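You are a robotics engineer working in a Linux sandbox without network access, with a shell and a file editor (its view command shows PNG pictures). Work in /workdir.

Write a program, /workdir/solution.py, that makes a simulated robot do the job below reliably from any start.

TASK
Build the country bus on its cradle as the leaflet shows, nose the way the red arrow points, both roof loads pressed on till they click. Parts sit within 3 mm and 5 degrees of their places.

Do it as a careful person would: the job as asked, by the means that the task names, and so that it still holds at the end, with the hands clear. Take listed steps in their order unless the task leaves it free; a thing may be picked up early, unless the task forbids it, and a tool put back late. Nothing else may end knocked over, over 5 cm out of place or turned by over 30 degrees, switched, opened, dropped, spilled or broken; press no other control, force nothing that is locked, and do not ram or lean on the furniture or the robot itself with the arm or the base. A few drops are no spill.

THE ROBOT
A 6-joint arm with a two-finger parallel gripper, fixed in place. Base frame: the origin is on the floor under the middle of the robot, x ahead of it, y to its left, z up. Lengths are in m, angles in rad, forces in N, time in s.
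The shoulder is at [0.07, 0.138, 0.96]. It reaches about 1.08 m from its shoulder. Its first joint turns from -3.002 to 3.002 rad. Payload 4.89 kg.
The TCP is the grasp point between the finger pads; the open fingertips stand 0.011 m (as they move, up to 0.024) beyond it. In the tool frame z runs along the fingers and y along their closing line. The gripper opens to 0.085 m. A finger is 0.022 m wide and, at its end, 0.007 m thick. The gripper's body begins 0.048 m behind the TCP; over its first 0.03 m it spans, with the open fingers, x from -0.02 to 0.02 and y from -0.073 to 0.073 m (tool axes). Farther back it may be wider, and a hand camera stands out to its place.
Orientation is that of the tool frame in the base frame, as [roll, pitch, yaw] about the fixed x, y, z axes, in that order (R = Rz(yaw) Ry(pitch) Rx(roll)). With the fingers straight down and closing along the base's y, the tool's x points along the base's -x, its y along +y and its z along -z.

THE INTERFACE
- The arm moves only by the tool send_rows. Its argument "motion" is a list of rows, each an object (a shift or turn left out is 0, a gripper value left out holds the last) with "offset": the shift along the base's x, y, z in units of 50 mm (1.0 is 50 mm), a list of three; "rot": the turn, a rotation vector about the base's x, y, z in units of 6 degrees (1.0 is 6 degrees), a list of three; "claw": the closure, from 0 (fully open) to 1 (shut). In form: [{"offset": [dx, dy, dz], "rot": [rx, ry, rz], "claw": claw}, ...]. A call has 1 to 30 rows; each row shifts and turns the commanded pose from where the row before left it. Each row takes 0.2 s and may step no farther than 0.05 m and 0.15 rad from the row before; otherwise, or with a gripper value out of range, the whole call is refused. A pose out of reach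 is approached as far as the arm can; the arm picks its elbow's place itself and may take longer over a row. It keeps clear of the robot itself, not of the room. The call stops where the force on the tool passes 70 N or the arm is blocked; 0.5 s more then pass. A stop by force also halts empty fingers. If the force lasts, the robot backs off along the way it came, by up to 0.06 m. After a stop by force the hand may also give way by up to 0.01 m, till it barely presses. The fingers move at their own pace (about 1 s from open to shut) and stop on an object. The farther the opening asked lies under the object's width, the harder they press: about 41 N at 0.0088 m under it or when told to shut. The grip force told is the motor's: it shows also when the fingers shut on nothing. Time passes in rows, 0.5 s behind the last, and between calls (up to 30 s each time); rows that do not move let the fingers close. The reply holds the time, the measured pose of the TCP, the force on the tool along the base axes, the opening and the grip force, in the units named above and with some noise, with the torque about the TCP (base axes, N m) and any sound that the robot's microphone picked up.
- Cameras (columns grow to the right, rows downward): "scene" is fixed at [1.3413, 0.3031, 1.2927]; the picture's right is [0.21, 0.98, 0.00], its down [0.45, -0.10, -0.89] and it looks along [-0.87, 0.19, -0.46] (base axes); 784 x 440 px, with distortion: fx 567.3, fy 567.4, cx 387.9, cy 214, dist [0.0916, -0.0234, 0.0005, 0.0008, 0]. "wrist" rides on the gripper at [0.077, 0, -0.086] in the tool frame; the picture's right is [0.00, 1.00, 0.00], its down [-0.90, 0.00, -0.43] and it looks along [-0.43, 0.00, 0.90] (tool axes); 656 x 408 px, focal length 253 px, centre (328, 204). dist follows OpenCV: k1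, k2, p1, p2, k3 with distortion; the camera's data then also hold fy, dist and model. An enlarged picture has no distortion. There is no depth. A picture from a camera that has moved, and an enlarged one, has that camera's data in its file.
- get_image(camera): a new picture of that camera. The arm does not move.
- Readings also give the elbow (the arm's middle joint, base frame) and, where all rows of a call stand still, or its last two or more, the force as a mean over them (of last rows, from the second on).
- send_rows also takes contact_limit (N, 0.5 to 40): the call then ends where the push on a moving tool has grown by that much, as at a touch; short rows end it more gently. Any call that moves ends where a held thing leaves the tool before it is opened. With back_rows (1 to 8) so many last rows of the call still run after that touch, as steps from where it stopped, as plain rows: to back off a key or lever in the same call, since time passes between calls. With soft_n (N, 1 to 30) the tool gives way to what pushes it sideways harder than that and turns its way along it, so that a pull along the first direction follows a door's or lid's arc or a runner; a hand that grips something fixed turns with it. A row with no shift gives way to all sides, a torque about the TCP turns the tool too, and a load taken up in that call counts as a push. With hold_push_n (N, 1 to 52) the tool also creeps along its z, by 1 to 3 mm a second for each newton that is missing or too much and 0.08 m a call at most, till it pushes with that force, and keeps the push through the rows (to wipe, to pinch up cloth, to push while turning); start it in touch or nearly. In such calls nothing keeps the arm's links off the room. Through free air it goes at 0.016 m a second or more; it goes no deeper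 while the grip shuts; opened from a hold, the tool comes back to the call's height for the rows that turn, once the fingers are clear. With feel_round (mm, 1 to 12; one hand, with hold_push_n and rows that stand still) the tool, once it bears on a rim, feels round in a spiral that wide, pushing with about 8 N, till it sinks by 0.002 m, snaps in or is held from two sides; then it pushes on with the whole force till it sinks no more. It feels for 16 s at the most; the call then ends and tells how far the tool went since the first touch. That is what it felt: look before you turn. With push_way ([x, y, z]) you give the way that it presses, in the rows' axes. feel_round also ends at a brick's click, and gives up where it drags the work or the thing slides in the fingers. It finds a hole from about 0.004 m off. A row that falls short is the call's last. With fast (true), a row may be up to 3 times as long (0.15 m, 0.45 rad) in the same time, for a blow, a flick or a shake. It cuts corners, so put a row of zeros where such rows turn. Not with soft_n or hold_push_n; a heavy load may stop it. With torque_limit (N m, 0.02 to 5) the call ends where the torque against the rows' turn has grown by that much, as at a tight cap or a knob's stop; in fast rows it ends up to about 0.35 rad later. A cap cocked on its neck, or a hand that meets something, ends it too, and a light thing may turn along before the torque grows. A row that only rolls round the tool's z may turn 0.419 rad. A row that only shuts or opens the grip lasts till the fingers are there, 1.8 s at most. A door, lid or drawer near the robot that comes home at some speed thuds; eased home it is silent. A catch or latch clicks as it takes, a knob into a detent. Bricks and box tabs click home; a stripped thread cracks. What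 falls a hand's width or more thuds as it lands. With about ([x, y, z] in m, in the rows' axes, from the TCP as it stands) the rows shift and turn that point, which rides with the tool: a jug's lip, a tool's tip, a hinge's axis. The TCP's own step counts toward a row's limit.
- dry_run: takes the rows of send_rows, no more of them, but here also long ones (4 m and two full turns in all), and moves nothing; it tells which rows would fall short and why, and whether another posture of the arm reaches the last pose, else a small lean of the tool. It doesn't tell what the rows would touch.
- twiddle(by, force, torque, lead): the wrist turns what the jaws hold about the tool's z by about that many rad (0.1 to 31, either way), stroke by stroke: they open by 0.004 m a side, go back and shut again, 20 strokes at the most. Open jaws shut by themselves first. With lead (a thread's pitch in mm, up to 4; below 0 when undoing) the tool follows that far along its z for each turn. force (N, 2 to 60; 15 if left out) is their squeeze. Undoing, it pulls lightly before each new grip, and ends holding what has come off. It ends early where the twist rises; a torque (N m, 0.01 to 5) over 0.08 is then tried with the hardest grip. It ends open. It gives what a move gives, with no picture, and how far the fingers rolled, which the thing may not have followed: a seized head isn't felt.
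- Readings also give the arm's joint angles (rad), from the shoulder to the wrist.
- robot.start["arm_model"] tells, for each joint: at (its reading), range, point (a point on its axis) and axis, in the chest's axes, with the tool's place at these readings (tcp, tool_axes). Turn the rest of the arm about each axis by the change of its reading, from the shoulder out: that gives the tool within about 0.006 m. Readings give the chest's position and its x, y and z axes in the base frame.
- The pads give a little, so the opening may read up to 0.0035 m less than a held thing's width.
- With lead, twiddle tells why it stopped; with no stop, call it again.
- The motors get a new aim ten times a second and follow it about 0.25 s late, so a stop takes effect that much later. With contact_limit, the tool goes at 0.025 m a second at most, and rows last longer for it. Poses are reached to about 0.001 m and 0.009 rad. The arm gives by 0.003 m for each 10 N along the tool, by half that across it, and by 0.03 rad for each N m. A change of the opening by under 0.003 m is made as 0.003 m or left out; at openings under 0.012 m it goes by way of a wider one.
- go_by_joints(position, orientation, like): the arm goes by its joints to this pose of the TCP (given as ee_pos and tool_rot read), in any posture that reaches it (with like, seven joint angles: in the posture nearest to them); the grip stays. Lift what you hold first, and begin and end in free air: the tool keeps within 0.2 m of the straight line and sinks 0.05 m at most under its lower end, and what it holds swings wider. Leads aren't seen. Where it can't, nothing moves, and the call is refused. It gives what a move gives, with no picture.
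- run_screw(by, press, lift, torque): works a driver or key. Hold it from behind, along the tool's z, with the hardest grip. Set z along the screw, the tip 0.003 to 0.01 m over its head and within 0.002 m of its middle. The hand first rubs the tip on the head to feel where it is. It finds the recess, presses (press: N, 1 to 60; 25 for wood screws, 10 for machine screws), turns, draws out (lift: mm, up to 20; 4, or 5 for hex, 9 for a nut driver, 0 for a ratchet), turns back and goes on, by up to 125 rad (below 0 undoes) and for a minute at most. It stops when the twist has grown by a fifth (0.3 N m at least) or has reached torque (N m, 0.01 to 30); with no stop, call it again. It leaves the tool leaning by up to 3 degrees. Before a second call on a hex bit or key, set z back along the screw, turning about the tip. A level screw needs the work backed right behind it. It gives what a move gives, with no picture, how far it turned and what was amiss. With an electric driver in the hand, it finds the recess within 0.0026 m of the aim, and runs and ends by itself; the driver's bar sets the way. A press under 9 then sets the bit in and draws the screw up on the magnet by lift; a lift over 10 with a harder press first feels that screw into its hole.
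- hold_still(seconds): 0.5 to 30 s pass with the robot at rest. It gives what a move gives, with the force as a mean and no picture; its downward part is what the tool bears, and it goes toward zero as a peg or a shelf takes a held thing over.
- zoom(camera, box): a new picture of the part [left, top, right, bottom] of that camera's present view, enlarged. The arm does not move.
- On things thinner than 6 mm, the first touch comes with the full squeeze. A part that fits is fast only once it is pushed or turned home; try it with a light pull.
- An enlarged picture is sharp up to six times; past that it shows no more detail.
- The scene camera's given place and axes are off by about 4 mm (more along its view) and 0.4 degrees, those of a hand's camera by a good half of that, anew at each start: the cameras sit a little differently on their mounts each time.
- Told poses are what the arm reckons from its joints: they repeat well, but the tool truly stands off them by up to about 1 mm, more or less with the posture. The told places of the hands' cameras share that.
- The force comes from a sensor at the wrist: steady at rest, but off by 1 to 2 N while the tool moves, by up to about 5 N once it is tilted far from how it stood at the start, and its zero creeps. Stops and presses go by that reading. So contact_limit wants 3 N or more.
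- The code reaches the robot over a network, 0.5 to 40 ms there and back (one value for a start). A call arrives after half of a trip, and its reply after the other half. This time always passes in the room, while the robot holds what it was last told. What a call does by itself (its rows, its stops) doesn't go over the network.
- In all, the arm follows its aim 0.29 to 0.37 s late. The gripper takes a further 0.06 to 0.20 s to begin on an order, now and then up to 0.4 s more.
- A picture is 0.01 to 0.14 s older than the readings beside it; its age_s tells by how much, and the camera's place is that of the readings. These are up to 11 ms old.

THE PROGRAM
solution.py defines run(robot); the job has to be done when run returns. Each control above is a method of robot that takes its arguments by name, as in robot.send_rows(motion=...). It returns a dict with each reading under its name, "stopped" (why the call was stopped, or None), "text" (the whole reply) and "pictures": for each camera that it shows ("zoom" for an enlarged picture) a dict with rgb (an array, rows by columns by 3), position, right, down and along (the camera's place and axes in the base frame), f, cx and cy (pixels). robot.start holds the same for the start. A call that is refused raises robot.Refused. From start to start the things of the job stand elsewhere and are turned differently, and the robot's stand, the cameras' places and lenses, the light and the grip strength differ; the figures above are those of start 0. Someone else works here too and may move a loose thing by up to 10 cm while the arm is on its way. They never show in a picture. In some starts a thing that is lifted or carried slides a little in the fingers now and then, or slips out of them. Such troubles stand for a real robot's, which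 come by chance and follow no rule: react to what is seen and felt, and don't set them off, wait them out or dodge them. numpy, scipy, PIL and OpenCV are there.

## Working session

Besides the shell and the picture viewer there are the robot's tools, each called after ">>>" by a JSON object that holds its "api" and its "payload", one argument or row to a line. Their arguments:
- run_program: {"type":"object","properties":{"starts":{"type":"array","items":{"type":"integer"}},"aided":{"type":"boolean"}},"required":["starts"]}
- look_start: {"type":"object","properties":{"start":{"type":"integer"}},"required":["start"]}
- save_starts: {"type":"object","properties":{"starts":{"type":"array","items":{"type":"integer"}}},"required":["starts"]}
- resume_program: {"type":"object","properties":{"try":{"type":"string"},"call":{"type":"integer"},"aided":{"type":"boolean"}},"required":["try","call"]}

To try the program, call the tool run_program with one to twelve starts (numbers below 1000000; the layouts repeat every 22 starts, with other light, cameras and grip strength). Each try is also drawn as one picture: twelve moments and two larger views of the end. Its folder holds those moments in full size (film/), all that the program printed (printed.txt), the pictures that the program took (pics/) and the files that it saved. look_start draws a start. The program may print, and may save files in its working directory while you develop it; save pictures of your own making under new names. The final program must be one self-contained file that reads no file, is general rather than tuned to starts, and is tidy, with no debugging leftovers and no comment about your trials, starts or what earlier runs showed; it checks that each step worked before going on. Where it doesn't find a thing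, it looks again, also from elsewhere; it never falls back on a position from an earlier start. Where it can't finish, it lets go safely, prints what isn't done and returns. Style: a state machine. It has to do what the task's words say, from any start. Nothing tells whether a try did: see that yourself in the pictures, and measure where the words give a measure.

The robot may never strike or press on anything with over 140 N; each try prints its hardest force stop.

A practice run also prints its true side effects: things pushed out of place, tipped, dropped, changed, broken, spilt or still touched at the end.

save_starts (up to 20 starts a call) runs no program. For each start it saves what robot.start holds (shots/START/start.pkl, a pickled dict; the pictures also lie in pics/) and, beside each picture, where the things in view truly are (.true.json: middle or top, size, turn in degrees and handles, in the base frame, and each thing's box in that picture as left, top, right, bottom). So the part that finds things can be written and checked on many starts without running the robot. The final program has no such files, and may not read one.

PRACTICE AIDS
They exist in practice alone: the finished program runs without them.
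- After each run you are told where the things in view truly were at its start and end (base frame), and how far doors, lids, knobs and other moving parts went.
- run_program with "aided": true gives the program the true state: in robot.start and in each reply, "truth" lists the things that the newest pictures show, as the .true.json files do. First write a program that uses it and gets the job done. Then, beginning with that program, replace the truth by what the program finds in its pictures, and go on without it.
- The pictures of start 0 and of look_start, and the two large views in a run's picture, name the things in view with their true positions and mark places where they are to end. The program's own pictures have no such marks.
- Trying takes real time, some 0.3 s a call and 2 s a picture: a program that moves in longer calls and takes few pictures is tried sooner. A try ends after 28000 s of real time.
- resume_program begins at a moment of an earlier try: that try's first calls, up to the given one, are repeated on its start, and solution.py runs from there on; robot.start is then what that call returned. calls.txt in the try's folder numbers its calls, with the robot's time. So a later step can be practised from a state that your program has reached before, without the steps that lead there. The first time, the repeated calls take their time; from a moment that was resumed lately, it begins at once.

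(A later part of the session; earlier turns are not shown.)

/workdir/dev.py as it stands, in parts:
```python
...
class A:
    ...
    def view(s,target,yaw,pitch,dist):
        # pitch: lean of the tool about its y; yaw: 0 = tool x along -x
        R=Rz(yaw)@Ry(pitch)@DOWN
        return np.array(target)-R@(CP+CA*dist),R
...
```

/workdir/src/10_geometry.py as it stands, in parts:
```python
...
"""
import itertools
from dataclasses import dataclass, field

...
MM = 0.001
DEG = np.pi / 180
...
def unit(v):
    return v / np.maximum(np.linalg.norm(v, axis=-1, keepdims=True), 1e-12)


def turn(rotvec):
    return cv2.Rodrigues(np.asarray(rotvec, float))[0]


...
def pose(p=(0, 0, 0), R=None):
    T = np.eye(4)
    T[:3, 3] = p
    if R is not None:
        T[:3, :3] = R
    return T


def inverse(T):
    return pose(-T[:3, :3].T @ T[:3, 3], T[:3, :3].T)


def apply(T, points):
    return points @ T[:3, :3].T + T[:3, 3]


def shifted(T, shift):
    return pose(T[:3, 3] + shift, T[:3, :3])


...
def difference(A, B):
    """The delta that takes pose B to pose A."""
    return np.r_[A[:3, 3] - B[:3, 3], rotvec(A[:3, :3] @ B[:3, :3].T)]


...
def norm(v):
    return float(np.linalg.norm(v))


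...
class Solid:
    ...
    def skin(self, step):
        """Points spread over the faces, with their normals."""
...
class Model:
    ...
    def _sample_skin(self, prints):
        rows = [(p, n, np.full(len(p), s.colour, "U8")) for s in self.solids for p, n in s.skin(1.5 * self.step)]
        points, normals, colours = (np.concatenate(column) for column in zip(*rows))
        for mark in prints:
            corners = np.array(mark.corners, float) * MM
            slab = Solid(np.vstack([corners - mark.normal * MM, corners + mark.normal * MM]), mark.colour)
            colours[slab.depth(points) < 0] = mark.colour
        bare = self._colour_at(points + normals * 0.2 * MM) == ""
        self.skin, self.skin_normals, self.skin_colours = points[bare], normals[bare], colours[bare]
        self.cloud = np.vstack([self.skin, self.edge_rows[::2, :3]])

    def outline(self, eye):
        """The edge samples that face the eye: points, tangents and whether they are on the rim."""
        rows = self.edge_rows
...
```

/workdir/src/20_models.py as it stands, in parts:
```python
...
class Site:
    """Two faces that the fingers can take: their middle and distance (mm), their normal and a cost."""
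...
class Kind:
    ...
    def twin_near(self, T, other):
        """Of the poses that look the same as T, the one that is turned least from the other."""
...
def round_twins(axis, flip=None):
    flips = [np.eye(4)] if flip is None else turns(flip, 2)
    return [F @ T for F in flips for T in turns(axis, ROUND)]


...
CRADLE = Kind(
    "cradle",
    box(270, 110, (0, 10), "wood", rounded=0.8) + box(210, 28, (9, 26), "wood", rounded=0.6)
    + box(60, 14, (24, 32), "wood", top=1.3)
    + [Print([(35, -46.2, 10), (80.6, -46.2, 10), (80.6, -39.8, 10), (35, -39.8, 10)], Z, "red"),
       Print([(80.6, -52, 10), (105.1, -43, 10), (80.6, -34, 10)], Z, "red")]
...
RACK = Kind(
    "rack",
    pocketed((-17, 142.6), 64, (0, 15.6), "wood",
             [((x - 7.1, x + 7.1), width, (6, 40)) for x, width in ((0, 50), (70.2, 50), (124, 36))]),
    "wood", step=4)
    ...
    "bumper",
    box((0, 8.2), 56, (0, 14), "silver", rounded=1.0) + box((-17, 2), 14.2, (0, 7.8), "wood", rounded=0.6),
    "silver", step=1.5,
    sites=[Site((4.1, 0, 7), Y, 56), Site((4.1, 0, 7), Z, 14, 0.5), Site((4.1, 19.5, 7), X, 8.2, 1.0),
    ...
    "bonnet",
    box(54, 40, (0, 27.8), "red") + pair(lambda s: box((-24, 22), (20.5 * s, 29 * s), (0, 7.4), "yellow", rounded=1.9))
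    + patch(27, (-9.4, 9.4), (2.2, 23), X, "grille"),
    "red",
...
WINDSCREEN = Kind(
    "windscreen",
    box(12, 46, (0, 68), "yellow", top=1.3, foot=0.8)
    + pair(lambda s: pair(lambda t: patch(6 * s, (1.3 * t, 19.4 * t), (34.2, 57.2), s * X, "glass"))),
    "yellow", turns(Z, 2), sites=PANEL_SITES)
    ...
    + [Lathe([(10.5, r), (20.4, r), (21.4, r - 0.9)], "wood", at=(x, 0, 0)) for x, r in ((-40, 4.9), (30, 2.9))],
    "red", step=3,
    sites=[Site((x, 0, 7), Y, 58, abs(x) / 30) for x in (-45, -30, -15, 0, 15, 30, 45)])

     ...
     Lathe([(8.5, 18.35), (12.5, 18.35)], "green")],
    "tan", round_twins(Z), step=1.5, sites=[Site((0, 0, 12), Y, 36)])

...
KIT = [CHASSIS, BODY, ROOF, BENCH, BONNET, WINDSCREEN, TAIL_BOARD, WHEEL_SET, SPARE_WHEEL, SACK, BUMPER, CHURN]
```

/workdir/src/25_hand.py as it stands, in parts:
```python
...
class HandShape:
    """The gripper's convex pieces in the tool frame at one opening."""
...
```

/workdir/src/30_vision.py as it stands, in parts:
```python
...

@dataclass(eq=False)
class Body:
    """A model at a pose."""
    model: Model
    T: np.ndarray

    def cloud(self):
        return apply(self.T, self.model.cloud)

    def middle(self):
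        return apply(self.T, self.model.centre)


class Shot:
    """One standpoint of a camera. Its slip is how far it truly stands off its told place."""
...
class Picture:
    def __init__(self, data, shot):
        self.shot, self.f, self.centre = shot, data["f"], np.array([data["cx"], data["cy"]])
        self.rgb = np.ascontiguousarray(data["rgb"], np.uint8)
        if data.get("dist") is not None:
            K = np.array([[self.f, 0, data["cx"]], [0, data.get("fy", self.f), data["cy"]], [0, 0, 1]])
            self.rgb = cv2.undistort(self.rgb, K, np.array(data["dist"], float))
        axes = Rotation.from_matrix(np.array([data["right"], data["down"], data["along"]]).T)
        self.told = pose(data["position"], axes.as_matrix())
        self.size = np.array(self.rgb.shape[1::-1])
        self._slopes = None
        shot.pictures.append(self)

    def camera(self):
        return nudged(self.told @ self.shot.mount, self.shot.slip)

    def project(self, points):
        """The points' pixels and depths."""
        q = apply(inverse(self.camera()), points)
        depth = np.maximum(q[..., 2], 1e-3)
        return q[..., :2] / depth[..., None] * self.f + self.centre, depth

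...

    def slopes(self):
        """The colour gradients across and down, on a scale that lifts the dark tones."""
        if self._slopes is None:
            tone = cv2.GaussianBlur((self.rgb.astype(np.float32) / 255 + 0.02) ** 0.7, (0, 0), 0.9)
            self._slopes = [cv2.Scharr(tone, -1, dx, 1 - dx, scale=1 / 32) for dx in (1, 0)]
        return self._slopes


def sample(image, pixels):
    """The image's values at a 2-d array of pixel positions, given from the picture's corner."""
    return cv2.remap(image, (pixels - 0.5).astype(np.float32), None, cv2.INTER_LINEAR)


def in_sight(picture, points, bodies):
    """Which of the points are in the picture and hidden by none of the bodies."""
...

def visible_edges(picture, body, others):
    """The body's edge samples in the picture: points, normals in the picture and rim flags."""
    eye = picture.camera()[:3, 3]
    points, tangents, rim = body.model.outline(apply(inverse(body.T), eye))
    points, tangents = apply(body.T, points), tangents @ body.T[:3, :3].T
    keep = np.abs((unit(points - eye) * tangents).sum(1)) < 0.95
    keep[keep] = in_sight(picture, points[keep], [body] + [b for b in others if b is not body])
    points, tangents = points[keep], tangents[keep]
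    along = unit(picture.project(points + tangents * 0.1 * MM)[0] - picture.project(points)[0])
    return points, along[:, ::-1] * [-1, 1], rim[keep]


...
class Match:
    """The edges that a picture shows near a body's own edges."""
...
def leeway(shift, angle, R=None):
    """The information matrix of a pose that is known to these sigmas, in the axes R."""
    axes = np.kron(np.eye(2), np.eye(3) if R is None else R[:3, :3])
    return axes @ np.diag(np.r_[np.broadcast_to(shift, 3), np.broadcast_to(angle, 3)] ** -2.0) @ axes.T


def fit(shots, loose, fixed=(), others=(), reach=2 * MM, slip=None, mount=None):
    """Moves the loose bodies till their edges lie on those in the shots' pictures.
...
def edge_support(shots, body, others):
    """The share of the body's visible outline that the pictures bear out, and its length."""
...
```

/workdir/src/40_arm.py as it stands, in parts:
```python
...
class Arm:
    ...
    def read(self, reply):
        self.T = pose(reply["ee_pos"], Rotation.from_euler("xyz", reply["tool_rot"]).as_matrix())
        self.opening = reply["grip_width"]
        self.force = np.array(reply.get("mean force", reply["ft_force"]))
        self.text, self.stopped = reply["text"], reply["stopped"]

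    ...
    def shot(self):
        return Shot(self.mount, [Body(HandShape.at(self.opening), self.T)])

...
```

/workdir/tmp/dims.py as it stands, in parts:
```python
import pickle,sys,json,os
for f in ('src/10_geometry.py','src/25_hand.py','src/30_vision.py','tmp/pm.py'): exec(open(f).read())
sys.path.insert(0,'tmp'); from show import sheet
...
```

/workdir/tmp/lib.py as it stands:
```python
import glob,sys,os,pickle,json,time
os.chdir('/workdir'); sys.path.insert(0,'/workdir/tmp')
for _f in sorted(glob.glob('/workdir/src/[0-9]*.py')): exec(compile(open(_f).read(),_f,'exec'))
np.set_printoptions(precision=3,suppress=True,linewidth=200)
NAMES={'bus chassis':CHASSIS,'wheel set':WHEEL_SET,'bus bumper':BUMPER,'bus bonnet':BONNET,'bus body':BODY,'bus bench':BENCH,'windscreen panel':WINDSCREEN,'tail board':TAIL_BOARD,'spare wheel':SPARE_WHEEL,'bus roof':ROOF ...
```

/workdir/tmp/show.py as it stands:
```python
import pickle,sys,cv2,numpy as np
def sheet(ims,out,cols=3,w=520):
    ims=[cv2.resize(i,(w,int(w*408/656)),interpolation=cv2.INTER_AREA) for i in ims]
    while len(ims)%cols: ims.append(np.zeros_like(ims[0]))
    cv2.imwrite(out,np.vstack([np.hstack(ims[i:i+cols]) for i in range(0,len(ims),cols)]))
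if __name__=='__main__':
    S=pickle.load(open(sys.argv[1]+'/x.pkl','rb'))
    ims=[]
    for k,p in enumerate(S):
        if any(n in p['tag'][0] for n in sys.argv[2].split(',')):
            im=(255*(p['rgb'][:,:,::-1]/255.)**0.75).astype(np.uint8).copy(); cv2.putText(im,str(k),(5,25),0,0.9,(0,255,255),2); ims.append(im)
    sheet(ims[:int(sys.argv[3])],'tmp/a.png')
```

```bash
cd /workdir && python3 - <<'E'
s=open('src/20_models.py').read()
s=s.replace('"hub"','"yellow"').replace('"grille"','"black"').replace('"glass"','"any"')
s=s.replace('''"wood", rounded=0.6),
    "silver", step=1.5,''','''"wood", rounded=0.6),
    "wood silver", step=1.5,''')
s=s.replace('''    "tan", round_twins(Z)''','''    "tan green", round_twins(Z)''')
s=s.replace('''    "red", step=3,
    sites=[Site((x, 0, 7)''','''    "cream", step=3,
    sites=[Site((x, 0, 7)''')
open('src/20_models.py','w').write(s)
s=open('src/30_vision.py').read()
s=s.replace('''@dataclass(eq=False)
class Body:
    """A model at a pose."""
    model: Model
    T: np.ndarray
''','''class Body:
    """A thing of some kind, or a bare shape, at a pose."""

    def __init__(self, kind, T):
        self.kind, self.model, self.T = kind, getattr(kind, "model", kind), T
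''')
s=s.replace('''        self._slopes = None
        shot.pictures.append(self)
''','''        self.grey = table_grey(self.rgb)
''')
s=s.replace('''    def slopes(self):
        """The colour gradients across and down, on a scale that lifts the dark tones."""
        if self._slopes is None:
            tone = cv2.GaussianBlur((self.rgb.astype(np.float32) / 255 + 0.02) ** 0.7, (0, 0), 0.9)
            self._slopes = [cv2.Scharr(tone, -1, dx, 1 - dx, scale=1 / 32) for dx in (1, 0)]
        return self._slopes
''','''    def on_level(self, pixels, height):
        """Where the pixels' rays meet the level plane of that height."""
        eye, rays = self.camera()[:3, 3], self.rays(pixels)
        return eye + rays * (height - eye[2]) / np.minimum(rays[..., 2:], -1e-3)

    def reduced(self, factor):
        """A coarser copy."""
        small = copy.copy(self)
        small.rgb = cv2.resize(self.rgb, None, fx=1 / factor, fy=1 / factor, interpolation=cv2.INTER_AREA)
        small.f, small.centre, small.size = self.f / factor, self.centre / factor, np.array(small.rgb.shape[1::-1])
        small._slopes = small._tints = None
        return small

    def slopes(self):
        """The colour gradients across and down, on a scale that lifts the dark tones."""
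        if self._slopes is None:
            tone = cv2.GaussianBlur((self.rgb.astype(np.float32) / 255 + 0.02) ** 0.7, (0, 0), 0.9)
            self._slopes = [cv2.Scharr(tone, -1, dx, 1 - dx, scale=1 / 32) for dx in (1, 0)]
        return self._slopes

    def tints(self):
        """Hue, saturation and value, with the table's grey as white."""
        if self._tints is None:
            smooth = cv2.GaussianBlur(self.rgb.astype(np.float32), (0, 0), 0.8)
            self._tints = cv2.cvtColor(smooth / self.grey.astype(np.float32), cv2.COLOR_RGB2HSV)
        return self._tints

    def silhouette(self, body):
        mask = np.zeros(self.rgb.shape[:2], np.uint8)
        for solid in body.model.solids:
            pixels, depth = self.project(apply(body.T, solid.corners))
            if depth.min() > 5 * MM:
                cv2.fillConvexPoly(mask, cv2.convexHull(np.floor(pixels).astype(np.int32)), 1)
        return mask


def table_grey(rgb):
    """The colour of the commonest grey in a picture, which is the table's."""
    pixels = rgb[::5, ::5].reshape(-1, 3).clip(1).astype(float)
    chroma = np.log(pixels) - np.log(pixels).mean(1, keepdims=True)
    usable, grey = (pixels.min(1) > 50) & (pixels.max(1) < 250), np.full(3, 128.0)
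    for radius in (0.25, 0.15, 0.08, 0.05, 0.05):
        near = usable & (np.linalg.norm(chroma - np.log(grey) + np.log(grey).mean(), axis=1) < radius)
        if near.any():
            grey = np.median(pixels[near], 0)
    return grey
''')
s=s.replace('''        self.grey = table_grey(self.rgb)
''','''        self.grey = table_grey(self.rgb)
        self._slopes = self._tints = None
''')
open('src/30_vision.py','w').write(s)
s=open('src/10_geometry.py').read()
s=s.replace("import itertools\nfrom dataclasses import dataclass, field","import copy\nimport itertools\nfrom dataclasses import dataclass")
s=s.replace('''        self.cloud = np.vstack([self.skin, self.edge_rows[::2, :3]])
''','''        self.cloud = np.vstack([self.skin, self.edge_rows[::2, :3]])
        self.colours = sorted(set(self.skin_colours))
        self.area = len(self.skin) * (1.5 * self.step) ** 2
''')
open('src/10_geometry.py','w').write(s)
E
cat > src/35_finder.py <<'E'


# ---------------------------------------------------------------- recognising things

# The spans of hue (degrees), saturation and value that each paint shows beside the table's grey.
PAINTS = {
    "red": ((-3, 10), (0.42, 1), (0.2, 9)),
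    "orange": ((15, 22.5), (0.46, 1), (0.2, 9)),
    "wood": ((24.5, 32), (0.36, 0.8), (0.15, 9)),
    "tan": ((26, 37), (0.26, 0.54), (0.2, 9)),
    "yellow": ((33, 48), (0.44, 1), (0.2, 9)),
    "green": ((70, 150), (0.2, 0.7), (0.12, 9)),
    "blue": ((214, 232), (0.28, 1), (0.12, 9)),
    "cream": ((28, 50), (0.09, 0.32), (0.6, 9)),
    "silver": (None, (-1, 0.13), (0.4, 9)),
    "table": (None, (-1, 0.04), (0.6, 1.2)),
}


def within(values, span, soft):
    return np.clip(1 + np.minimum(values - span[0], span[1] - values) / soft, 0, 1)


def likeness(tints, colour):
    """How well the pixels' tints fit a paint, from 0 to 1."""
    hue, saturation, value = np.moveaxis(tints, -1, 0)
    if colour == "any":
        return np.ones_like(value)
    if colour == "black":
        return within(value, (-1, 0.5), 0.25) * within(saturation * value, (-1, 0.08), 0.07)
    hues, saturations, values = PAINTS[colour]
    like = within(saturation, saturations, 0.02 + 0.2 * abs(saturations[0]) if hues else 0.06) * within(value, values, 0.15)
    return like * within((hue + 60) % 360 - 60, hues, 2.5 + 0.8 / np.maximum(value, 0.1)) if hues else like


def explained(picture, bodies):
    """How far each pixel is accounted for by the hand or by one of the bodies."""
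    share, grow = np.zeros(picture.rgb.shape[:2], np.float32), np.ones((5, 5), np.uint8)
    for body in bodies:
        where = cv2.dilate(picture.silhouette(body), grow) > 0
        if where.any():
            tints = picture.tints()[where]
            like = np.max([likeness(tints, colour) for colour in body.model.colours if colour != "any"], 0)
            share[where] = np.maximum(share[where], like)
    share = cv2.morphologyEx(share, cv2.MORPH_CLOSE, grow)
    for hand in picture.shot.hand:
        share[cv2.dilate(picture.silhouette(hand), grow) > 0] = 1
    return share


def leads(picture, kind, free, level):
    """Places on the level where the picture shows an unexplained patch of the kind's colours."""
    tints, found = picture.tints(), []
    rows, columns = np.indices(free.shape)
    away = np.linalg.norm(picture.on_level(np.dstack([columns, rows]), level) - picture.camera()[:3, 3], axis=-1)
    pixel = np.percentile(away, 25) / picture.f
    for rank, colour in enumerate(kind.keys):
        like = likeness(tints, colour)
        if colour == "silver":
            value = (100 * tints[..., 2]).clip(0, 255).astype(np.uint8)
            like = like * within(np.abs(value - cv2.medianBlur(value, 21).astype(np.float32)), (30, 999), 18)
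        area = kind.model.area * (kind.model.skin_colours == colour).mean() / 5 / pixel ** 2
        sigma = max(1.5, 0.4 * np.sqrt(area))
        density = cv2.GaussianBlur((like * free).astype(np.float32), (0, 0), sigma)
        round_about = cv2.blur(like.astype(np.float32), (int(4 * kind.model.radius / pixel),) * 2)
        reach = 2 * int(max(sigma, 0.5 * kind.model.radius / pixel)) + 1
        peaks = (density >= ndimage.maximum_filter(density, reach)) & (density > 0.1) & (round_about < 0.5)
        found += [(density[v, u] / (1 + rank), picture.on_level([u + 0.5, v + 0.5], level)) for v, u in np.argwhere(peaks)]
    return [place for _, place in sorted(found, key=lambda lead: -lead[0])]


def facing_skin(picture, body, others, most):
    """Some of the body's skin points that the picture shows: points, colours and seen areas."""
    model = body.model
    facing = (unit(apply(inverse(body.T), picture.camera()[:3, 3]) - model.skin) * model.skin_normals).sum(1)
    which = np.flatnonzero(facing > 0.15)
    every = max(1.0, len(which) / most)
    which = which[np.argsort(which * 0.618034 % 1)[:most]]
    points = apply(body.T, model.skin[which])
    seen = in_sight(picture, points, [body] + [b for b in others if b is not body])
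    return points[seen], model.skin_colours[which[seen]], facing[which[seen]] * every * (1.5 * model.step) ** 2


def colour_support(pictures, body, others):
    """The area of the body that the pictures show in its colours, and the area that they ought to."""
    right = total = 0.0
    for picture in pictures:
        points, colours, areas = facing_skin(picture, body, others, 600)
        pixels = picture.project(points)[0].astype(int)
        tints = picture.tints()[pixels[:, 1], pixels[:, 0]]
        for colour in set(colours) - {"any"}:
            right += likeness(tints[colours == colour], colour) @ areas[colours == colour]
            total += areas[colours == colour].sum()
    return right, total


def quality(shots, body, others):
    """How well the pictures bear the body out, from 0 to 1, by its edges and its colours."""
    right, total = colour_support([picture for shot in shots for picture in shot.pictures], body, others)
    if total < body.model.area / 60:
        return 0.0
    return edge_support(shots, body, others)[0] * right / total


class Scanner:
    """Slides a kind's outline and colours over a coarse copy of a picture."""
    SLANTS, EDGE_WORTH = 8, 3 * MM

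    def __init__(self, picture, kind, place, others):
        self.kind, self.pixel = kind, max(0.9 * MM, kind.model.radius / 60)
        fine = picture.project(place)[1] / picture.f
        self.picture = picture.reduced(max(1.0, self.pixel / fine))
        self.pixel = max(self.pixel, fine)
        tints, free = self.picture.tints(), 1 - explained(self.picture, others)
        plain = likeness(tints, "table")
        layers = []
        for colour in kind.model.colours:
            like = likeness(tints, colour)
            layers.append(free * (like * (2 - plain) - 1) - 0.2 * (1 - free))
        gx, gy = self.picture.slopes()
        for angle in np.arange(self.SLANTS) * np.pi / self.SLANTS:
            c, s = np.cos(angle), np.sin(angle)
            response = np.maximum(np.linalg.norm(gx * c + gy * s, axis=2) - np.linalg.norm(gy * c - gx * s, axis=2), 0)
            layers.append(cv2.GaussianBlur(response ** 2 / (response ** 2 + 0.03 ** 2), (0, 0), 0.8) * 2 - 0.5)
        self.pad = int(kind.model.radius / self.pixel) + 30
        self.layers = np.pad(np.array(layers, np.float32), [(0, 0), (self.pad,) * 2, (self.pad,) * 2])

    def template(self, body):
        picture = self.picture
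        points, colours, areas = facing_skin(picture, body, (), 130)
        edges, normals, rim = visible_edges(picture, body, (), 150)
        slants = np.round(np.arctan2(normals[:, 1], normals[:, 0]) / np.pi * self.SLANTS).astype(int) % self.SLANTS
        length = max(1.0, len(body.model.edge_rows) / 2 / 150) * body.model.step
        return (picture.project(np.vstack([points, edges]))[0],
                np.r_[np.searchsorted(body.model.colours, colours), len(body.model.colours) + slants],
                np.r_[areas, np.where(rim, 1.0, 0.5) * length * self.EDGE_WORTH])

    def slide(self, T, reach, stride):
        """The best score of the pose within reach on its level, and the pose that has it."""
        body = Body(self.kind, T)
        pixels, layers, weights = self.template(body)
        steps = np.arange(-(reach / self.pixel // stride), reach / self.pixel // stride + 1).astype(int) * stride
        shifts = np.array(list(itertools.product(steps, steps)))
        _, height, width = self.layers.shape
        at = np.floor(pixels).astype(int) + self.pad
        spots = (layers * height * width + at @ [1, width])[:, None] + shifts @ [1, width]
        scores = weights @ self.layers.take(spots, mode="clip")
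        middle = body.middle()
        there = self.picture.on_level(self.picture.project(middle)[0] + shifts[np.argmax(scores)], middle[2])
        return scores.max(), shifted(T, there - middle)

    def search(self, poses, reach, step, keep=4):
        """The best few distinct poses near the given ones, which are a step of yaw apart."""
        stride = 2 if reach < 14 * self.pixel else 3
        best = []
        for _, T in sorted((self.slide(T, reach, stride) for T in poses), key=lambda item: -item[0]):
            if all(apart(self.kind, T, other)[1] > 2.5 * step for other in best):
                best.append(T)
            if len(best) == 2 * keep:
                break
        finer = [max((self.slide(spun(self.kind, T, share * step), 3.1 * self.pixel, 1)
                      for share in (-0.5, -0.25, 0, 0.25, 0.5)), key=lambda item: item[0]) for T in best]
        return sorted(finer, key=lambda item: -item[0])[:keep]


def spun(kind, T, angle):
    """The pose turned about the upright through the thing's middle."""
    middle = apply(T, kind.model.centre)
    return pose(middle) @ pose(R=turn(Z * angle)) @ pose(-middle) @ T


def apart(kind, A, B):
    """The distance and the angle between two poses of a thing, its symmetries aside."""
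    A = kind.twin_near(A, B)
    return norm(apply(A, kind.model.centre) - apply(B, kind.model.centre)), norm(difference(A, B)[3:])


def resting_poses(kind, place, level, step):
    """The kind in each of its rests and at each step of yaw, with its middle over the place."""
    for rest in kind.rests:
        middle = apply(rest, kind.model.centre) * [1, 1, 0]
        T = shifted(rest, np.r_[place[:2], level] - middle)
        for angle in np.arange(0, 2 * np.pi - 1e-6, step):
            if angle and apart(kind, spun(kind, T, angle), T)[1] < 0.4 * step:
                break
            yield spun(kind, T, angle)


ON_LEVEL = leeway([4 * MM, 4 * MM, 0.4 * MM], [0.5 * DEG, 0.5 * DEG, 8 * DEG])


def recognise(shot, kind, place, level, others):
    """The likeliest bodies of the kind that rest on the level near the place, with their qualities."""
    step = (15 if kind.model.radius < 60 * MM else 7.5) * DEG
    scanner = Scanner(shot.pictures[-1], kind, place, others)
    found = scanner.search(resting_poses(kind, place, level, step), 8 * MM + 0.35 * kind.model.radius, step)
    rated = []
    for score, T in found:
        if score > max(0.0, 0.7 * found[0][0]):
            body = Body(kind, T)
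            fit([shot], {body: ON_LEVEL}, others=others, reach=2 * scanner.pixel)
            rated.append((quality([shot], body, others), score, body))
    return rated
E
python3 - <<'E'
s=open('/workdir/src/30_vision.py').read()
s=s.replace('''def visible_edges(picture, body, others):''','''def visible_edges(picture, body, others, most=None):''')
s=s.replace('''    points, tangents = apply(body.T, points), tangents @ body.T[:3, :3].T
    keep = np.abs((unit(points - eye) * tangents).sum(1)) < 0.95
''','''    points, tangents = apply(body.T, points), tangents @ body.T[:3, :3].T
    keep = np.abs((unit(points - eye) * tangents).sum(1)) < 0.95
    if most:
        keep &= np.arange(len(keep)) * 0.618034 % 1 < 2 * most / len(body.model.edge_rows)
''')
open('/workdir/src/30_vision.py','w').write(s)
E
cat > tmp/emu.py <<'E'
exec(open('/workdir/tmp/lib.py').read())
from show import sheet
RUNS=sorted(glob.glob('runs/01[12]_start*'))
G=pickle.load(open('tmp/gt.pkl','rb')); K={k.name:k for k in KIT+[RACK,CRADLE]}
def load(run):
    D=pickle.load(open(run+'/x.pkl','rb')); mount=G[run][0].copy(); shots=[]
    for d in D[1:]:
        s=Shot(mount,[Body(HandShape.at(d['opening']),d['T'])]); s.T=d['T']; s.wide=Picture(d['wide'],s); s.pictures=[s.wide]; s.raw=d['wide']; s.big=None
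        if d['tiles']:
            t=[]
            for b,p in d['tiles']:
                w=d['wide']['rgb'][int(b[1]):int(b[3]),int(b[0]):int(b[2])]
                t.append((p['rgb']*(w.reshape(-1,3).mean(0)/p['rgb'].reshape(-1,3).mean(0))).clip(0,255).astype(np.uint8))
            s.big=np.vstack([np.hstack(t[:3]),np.hstack(t[3:])])
        shots.append(s)
    return D,shots,[Body(K[n],T) for n,T in G[run][1]]
def ezoom(s,place,half):
    px,z=s.wide.project(place); h=max(half*s.wide.f/z,34)*3; w=h*1.3
    l,t=int(max(0,px[0]*3-w)),int(max(0,px[1]*3-h)); r,b=int(min(1968,px[0]*3+w)),int(min(816,px[1]*3+h))
    sh=Shot(s.mount,s.hand); p=Picture(dict(s.raw,rgb=s.big[t:b,l:r],f=760.,cx=984.-l,cy=612.-t),sh); p.grey=s.wide.grey; sh.pictures=[p]; return sh
def overlay(pic,bodies,others=(),flip=False):
    im=(255*(pic.rgb[:,:,::-1]/255.)**0.75).astype(np.uint8).copy()
    for b in bodies:
        m=Match(pic,b,others,MM)
        if not m.count: continue
        for u,f in zip(pic.project(m.points)[0]-0.5,m.found()): cv2.circle(im,tuple(int(round(a*8)) for a in u),7,(0,255,0) if f>0.4 else (0,0,255),-1,cv2.LINE_AA,3)
    return im[::-1,::-1].copy() if flip else im
E
cat > tmp/t1.py <<'E'
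exec(open('/workdir/tmp/emu.py').read())
import collections
R=collections.defaultdict(list); bad=[]
for run in RUNS[int(sys.argv[1])::int(sys.argv[2])]:
    D,shots,B=load(run); cr=B[-1]
    for s in shots[1::2]:
        free=1-explained(s.wide,[cr])
        for k in KIT+[RACK]:
            L=[p for p in leads(s.wide,k,free,0.74+k.model.centre[2]*.8) if (abs(apply(inverse(cr.T),p)[:2])<[.6,.4]).all()]
            for b in B:
                if b.kind is not k: continue
                px=s.wide.project(b.middle())[0]
                if not(90<px[0]<566 and 15<px[1]<215): continue
                d=[norm((p-b.middle())[:2]) for p in L]
                if not d or min(d)>8*MM+.35*k.model.radius+10*MM: R[k.name].append(('nolead',run[-3:],round(min(d+[9])*1e3))); continue
                i=int(np.argmin(d)); z=ezoom(s,L[i],k.model.radius*1.35+12*MM); t0=time.time()
                r=sorted(recognise(z,k,L[i],0.74+(.006 if k is WINDSCREEN else 0),[cr]),key=lambda a:-a[0]); dt=time.time()-t0
                if not r: R[k.name].append(('none',run[-3:])); continue
                e=apart(k,r[0][2].T,b.T); ok=e[0]<3*MM and e[1]<7*DEG
                R[k.name].append((ok,i,len(L),round(d[i]*1e3),r[0][0],dt,quality([z],b,[cr])))
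                if not ok: print(run,k.name,'err',round(e[0]*1e3),round(e[1]/DEG),'lead',round(d[i]*1e3),[(round(q,2),round(sc*1e6),round(apart(k,x.T,b.T)[1]/DEG)) for q,sc,x in r],'true q',round(quality([z],b,[cr]),2)); bad.append(overlay(z.pictures[0],[r[0][2]]))
for n,l in R.items():
    g=np.array([a for a in l if len(a)==7],float)
    print(f'{n:12} n={len(l)} ok={int(g[:,0].sum())} rank max {g[:,1].max():.0f} leads {g[:,2].mean():.1f} d {g[:,3].mean():.0f}/{g[:,3].max():.0f} q {np.percentile(g[g[:,0]>0,4],[0,20,50])} t {g[:,5].mean():.2f}',[a for a in l if len(a)<7])
if bad: sheet(bad[:24],'tmp/a.png',6,260)
E
time python3 tmp/t1.py 0 3
```

```text
runs/011_start12 bumper err 3 180 lead 4 [(np.float64(0.67), 1058, 180), (np.float64(0.57), 1098, 1)] true q 0.45
runs/011_start12 rack err 3 180 lead 41 [(np.float64(0.31), 5683, 180)] true q 0.51
runs/012_start16 roof err 60 0 lead 49 [(np.float64(0.61), 5417, 0), (np.float64(0.55), 3931, 180)] true q 0.57
runs/012_start7 bumper err 4 180 lead 7 [(np.float64(0.74), 971, 180), (np.float64(0.73), 818, 0)] true q 0.56
runs/012_start7 rack err 50 85 lead 42 [(np.float64(0.19), 3856, 85), (np.float64(0.12), 3523, 109), (np.float64(0.11), 3363, 57), (np.float64(0.1), 3450, 73)] true q 0.36
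runs/012_start7 churn err 3 2 lead 4 [(np.float64(0.45), 666, 2), (np.float64(0.3), 539, 90), (np.float64(0.27), 565, 48), (np.float64(0.27), 596, 163)] true q 0.43
bench        n=23 ok=23 rank max 2 leads 7.4 d 3/7 q [0.598 0.772 0.841] t 0.27 []
wheel set    n=15 ok=15 rank max 7 leads 23.1 d 14/21 q [0.59  0.631 0.711] t 0.14 []
churn        n=8 ok=7 rank max 7 leads 35.6 d 6/11 q [0.426 0.604 0.751] t 0.18 []
bonnet       n=8 ok=8 rank max 1 leads 4.0 d 7/20 q [0.301 0.635 0.709] t 0.35 []
chassis      n=10 ok=9 rank max 1 leads 8.0 d 30/51 q [0.672 0.705 0.75 ] t 0.62 [('nolead', 't16', 66)]
roof         n=7 ok=6 rank max 1 leads 5.6 d 31/49 q [0.565 0.742 0.802] t 0.63 []
bumper       n=7 ok=5 rank max 22 leads 87.3 d 4/7 q [0.653 0.704 0.734] t 0.26 []
windscreen   n=6 ok=6 rank max 1 leads 7.2 d 8/21 q [0.549 0.597 0.697] t 0.22 []
tail board   n=8 ok=8 rank max 1 leads 1.8 d 9/14 q [0.725 0.825 0.845] t 0.57 []
spare wheel  n=7 ok=6 rank max 8 leads 47.7 d 11/17 q [0.624 0.758 0.847] t 0.10 [('nolead', 'rt7', 35)]
sack         n=7 ok=7 rank max 1 leads 24.7 d 1/2 q [0.62  0.691 0.722] t 0.31 []
rack         n=8 ok=6 rank max 0 leads 5.5 d 26/42 q [0.484 0.608 0.641] t 0.22 []
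body         n=4 ok=2 rank max 0 leads 2.0 d 11/18 q [0.671 0.677 0.685] t 0.47 [('nolead', 't12', 63), ('nolead', 't21', 73)]
real	0m49.501s
user	0m48.194s
sys	0m1.018s
```

View /workdir/tmp/a.png

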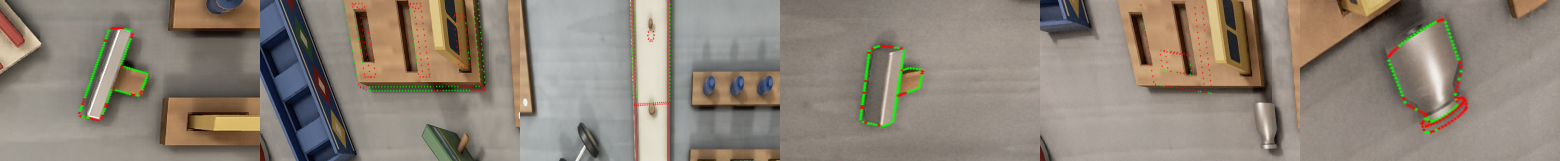

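```bash
cd /workdir && cat > src/37_stereo.py <<'E'


# ---------------------------------------------------------------- depth from two pictures

def stereo_points(left, right, level):
    """Points on what stands above the level, from two pictures taken side by side at one height."""
    eye, base = left.camera()[:3, 3], right.camera()[:3, 3] - left.camera()[:3, 3]
    cell, size = 2 * MM, np.array([900, 700])
    ahead = unit(base * [1, 1, 0])
    middle = left.on_level(left.centre, level)
    grid = np.dstack(np.meshgrid(*[(np.arange(n) - n / 2) * cell for n in size])) @ [ahead, np.cross(Z, ahead)] + middle
    views, usable = [], []
    for picture in (left, right):
        pixels = picture.project(grid)[0]
        views.append(sample(picture.rgb, pixels))
        usable.append(sample(1 - explained(picture, ()), pixels) > 0.99)
    matcher = cv2.StereoSGBM_create(minDisparity=-16, numDisparities=80, blockSize=5, P1=300, P2=2400, disp12MaxDiff=1,
                                    uniquenessRatio=15, speckleWindowSize=40, speckleRange=1)
    shift = matcher.compute(*views).astype(np.float32) / 16
    rows, columns = np.indices(shift.shape, np.float32)
    partner = np.dstack([columns - shift, rows]) + 0.5
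    smooth = [cv2.GaussianBlur(view.astype(np.float32), (0, 0), 0.8) for view in views]
    contrast = cv2.blur(np.abs(cv2.Sobel(smooth[0], cv2.CV_32F, 1, 0, scale=1 / 8)).max(2), (5, 5))
    mismatch = cv2.blur(np.abs(smooth[0] - sample(smooth[1], partner)).max(2), (5, 5))
    sure = cv2.erode((usable[0] & (sample(usable[1].astype(np.uint8), partner) > 0)).astype(np.uint8), np.ones((7, 7))) > 0
    sure &= (shift > 0.3) & (contrast > 5) & (mismatch < 4 + 0.45 * contrast)
    share = norm(base) / (norm(base) + shift[sure] * cell)
    return eye + (grid[sure] - eye) * share[:, None]
E
cat > tmp/t2.py <<'E'
exec(open('/workdir/tmp/emu.py').read())
ims=[]
for run in RUNS[int(sys.argv[1])::int(sys.argv[2])]:
    D,shots,B=load(run); cr=B[-1]; t0=time.time()
    P=np.vstack([stereo_points(a.wide,b.wide,0.74) for a,b in zip(shots[::2],shots[1::2])])
    print(run,len(P),time.time()-t0)
    P=apply(inverse(cr.T),P); P=P[np.argsort(P[:,2])]; P=P[P[:,2]>0.012]
    im=np.full((440,760,3),255,np.uint8); u=(P[:,0]*500+420).astype(int); v=(250-P[:,1]*500).astype(int); ok=(u>=0)&(u<760)&(v>=0)&(v<440)
    im[v[ok],u[ok]]=cv2.applyColorMap((P[ok,2]/.3*255).clip(0,255).astype(np.uint8)[None],cv2.COLORMAP_TURBO)[0]
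    ims.append(im)
cv2.imwrite('tmp/a.png',np.vstack([np.hstack(ims[i:i+2]) for i in range(0,len(ims)-1,2)]))
E
time python3 tmp/t2.py 0 3
```

```text
runs/011_start12 88547 1.9271764755249023
runs/012_start16 115560 1.8935997486114502
runs/012_start21 124851 1.7064118385314941
runs/012_start7 67944 1.6975958347320557
real	0m9.578s
user	0m9.739s
sys	0m0.527s
```

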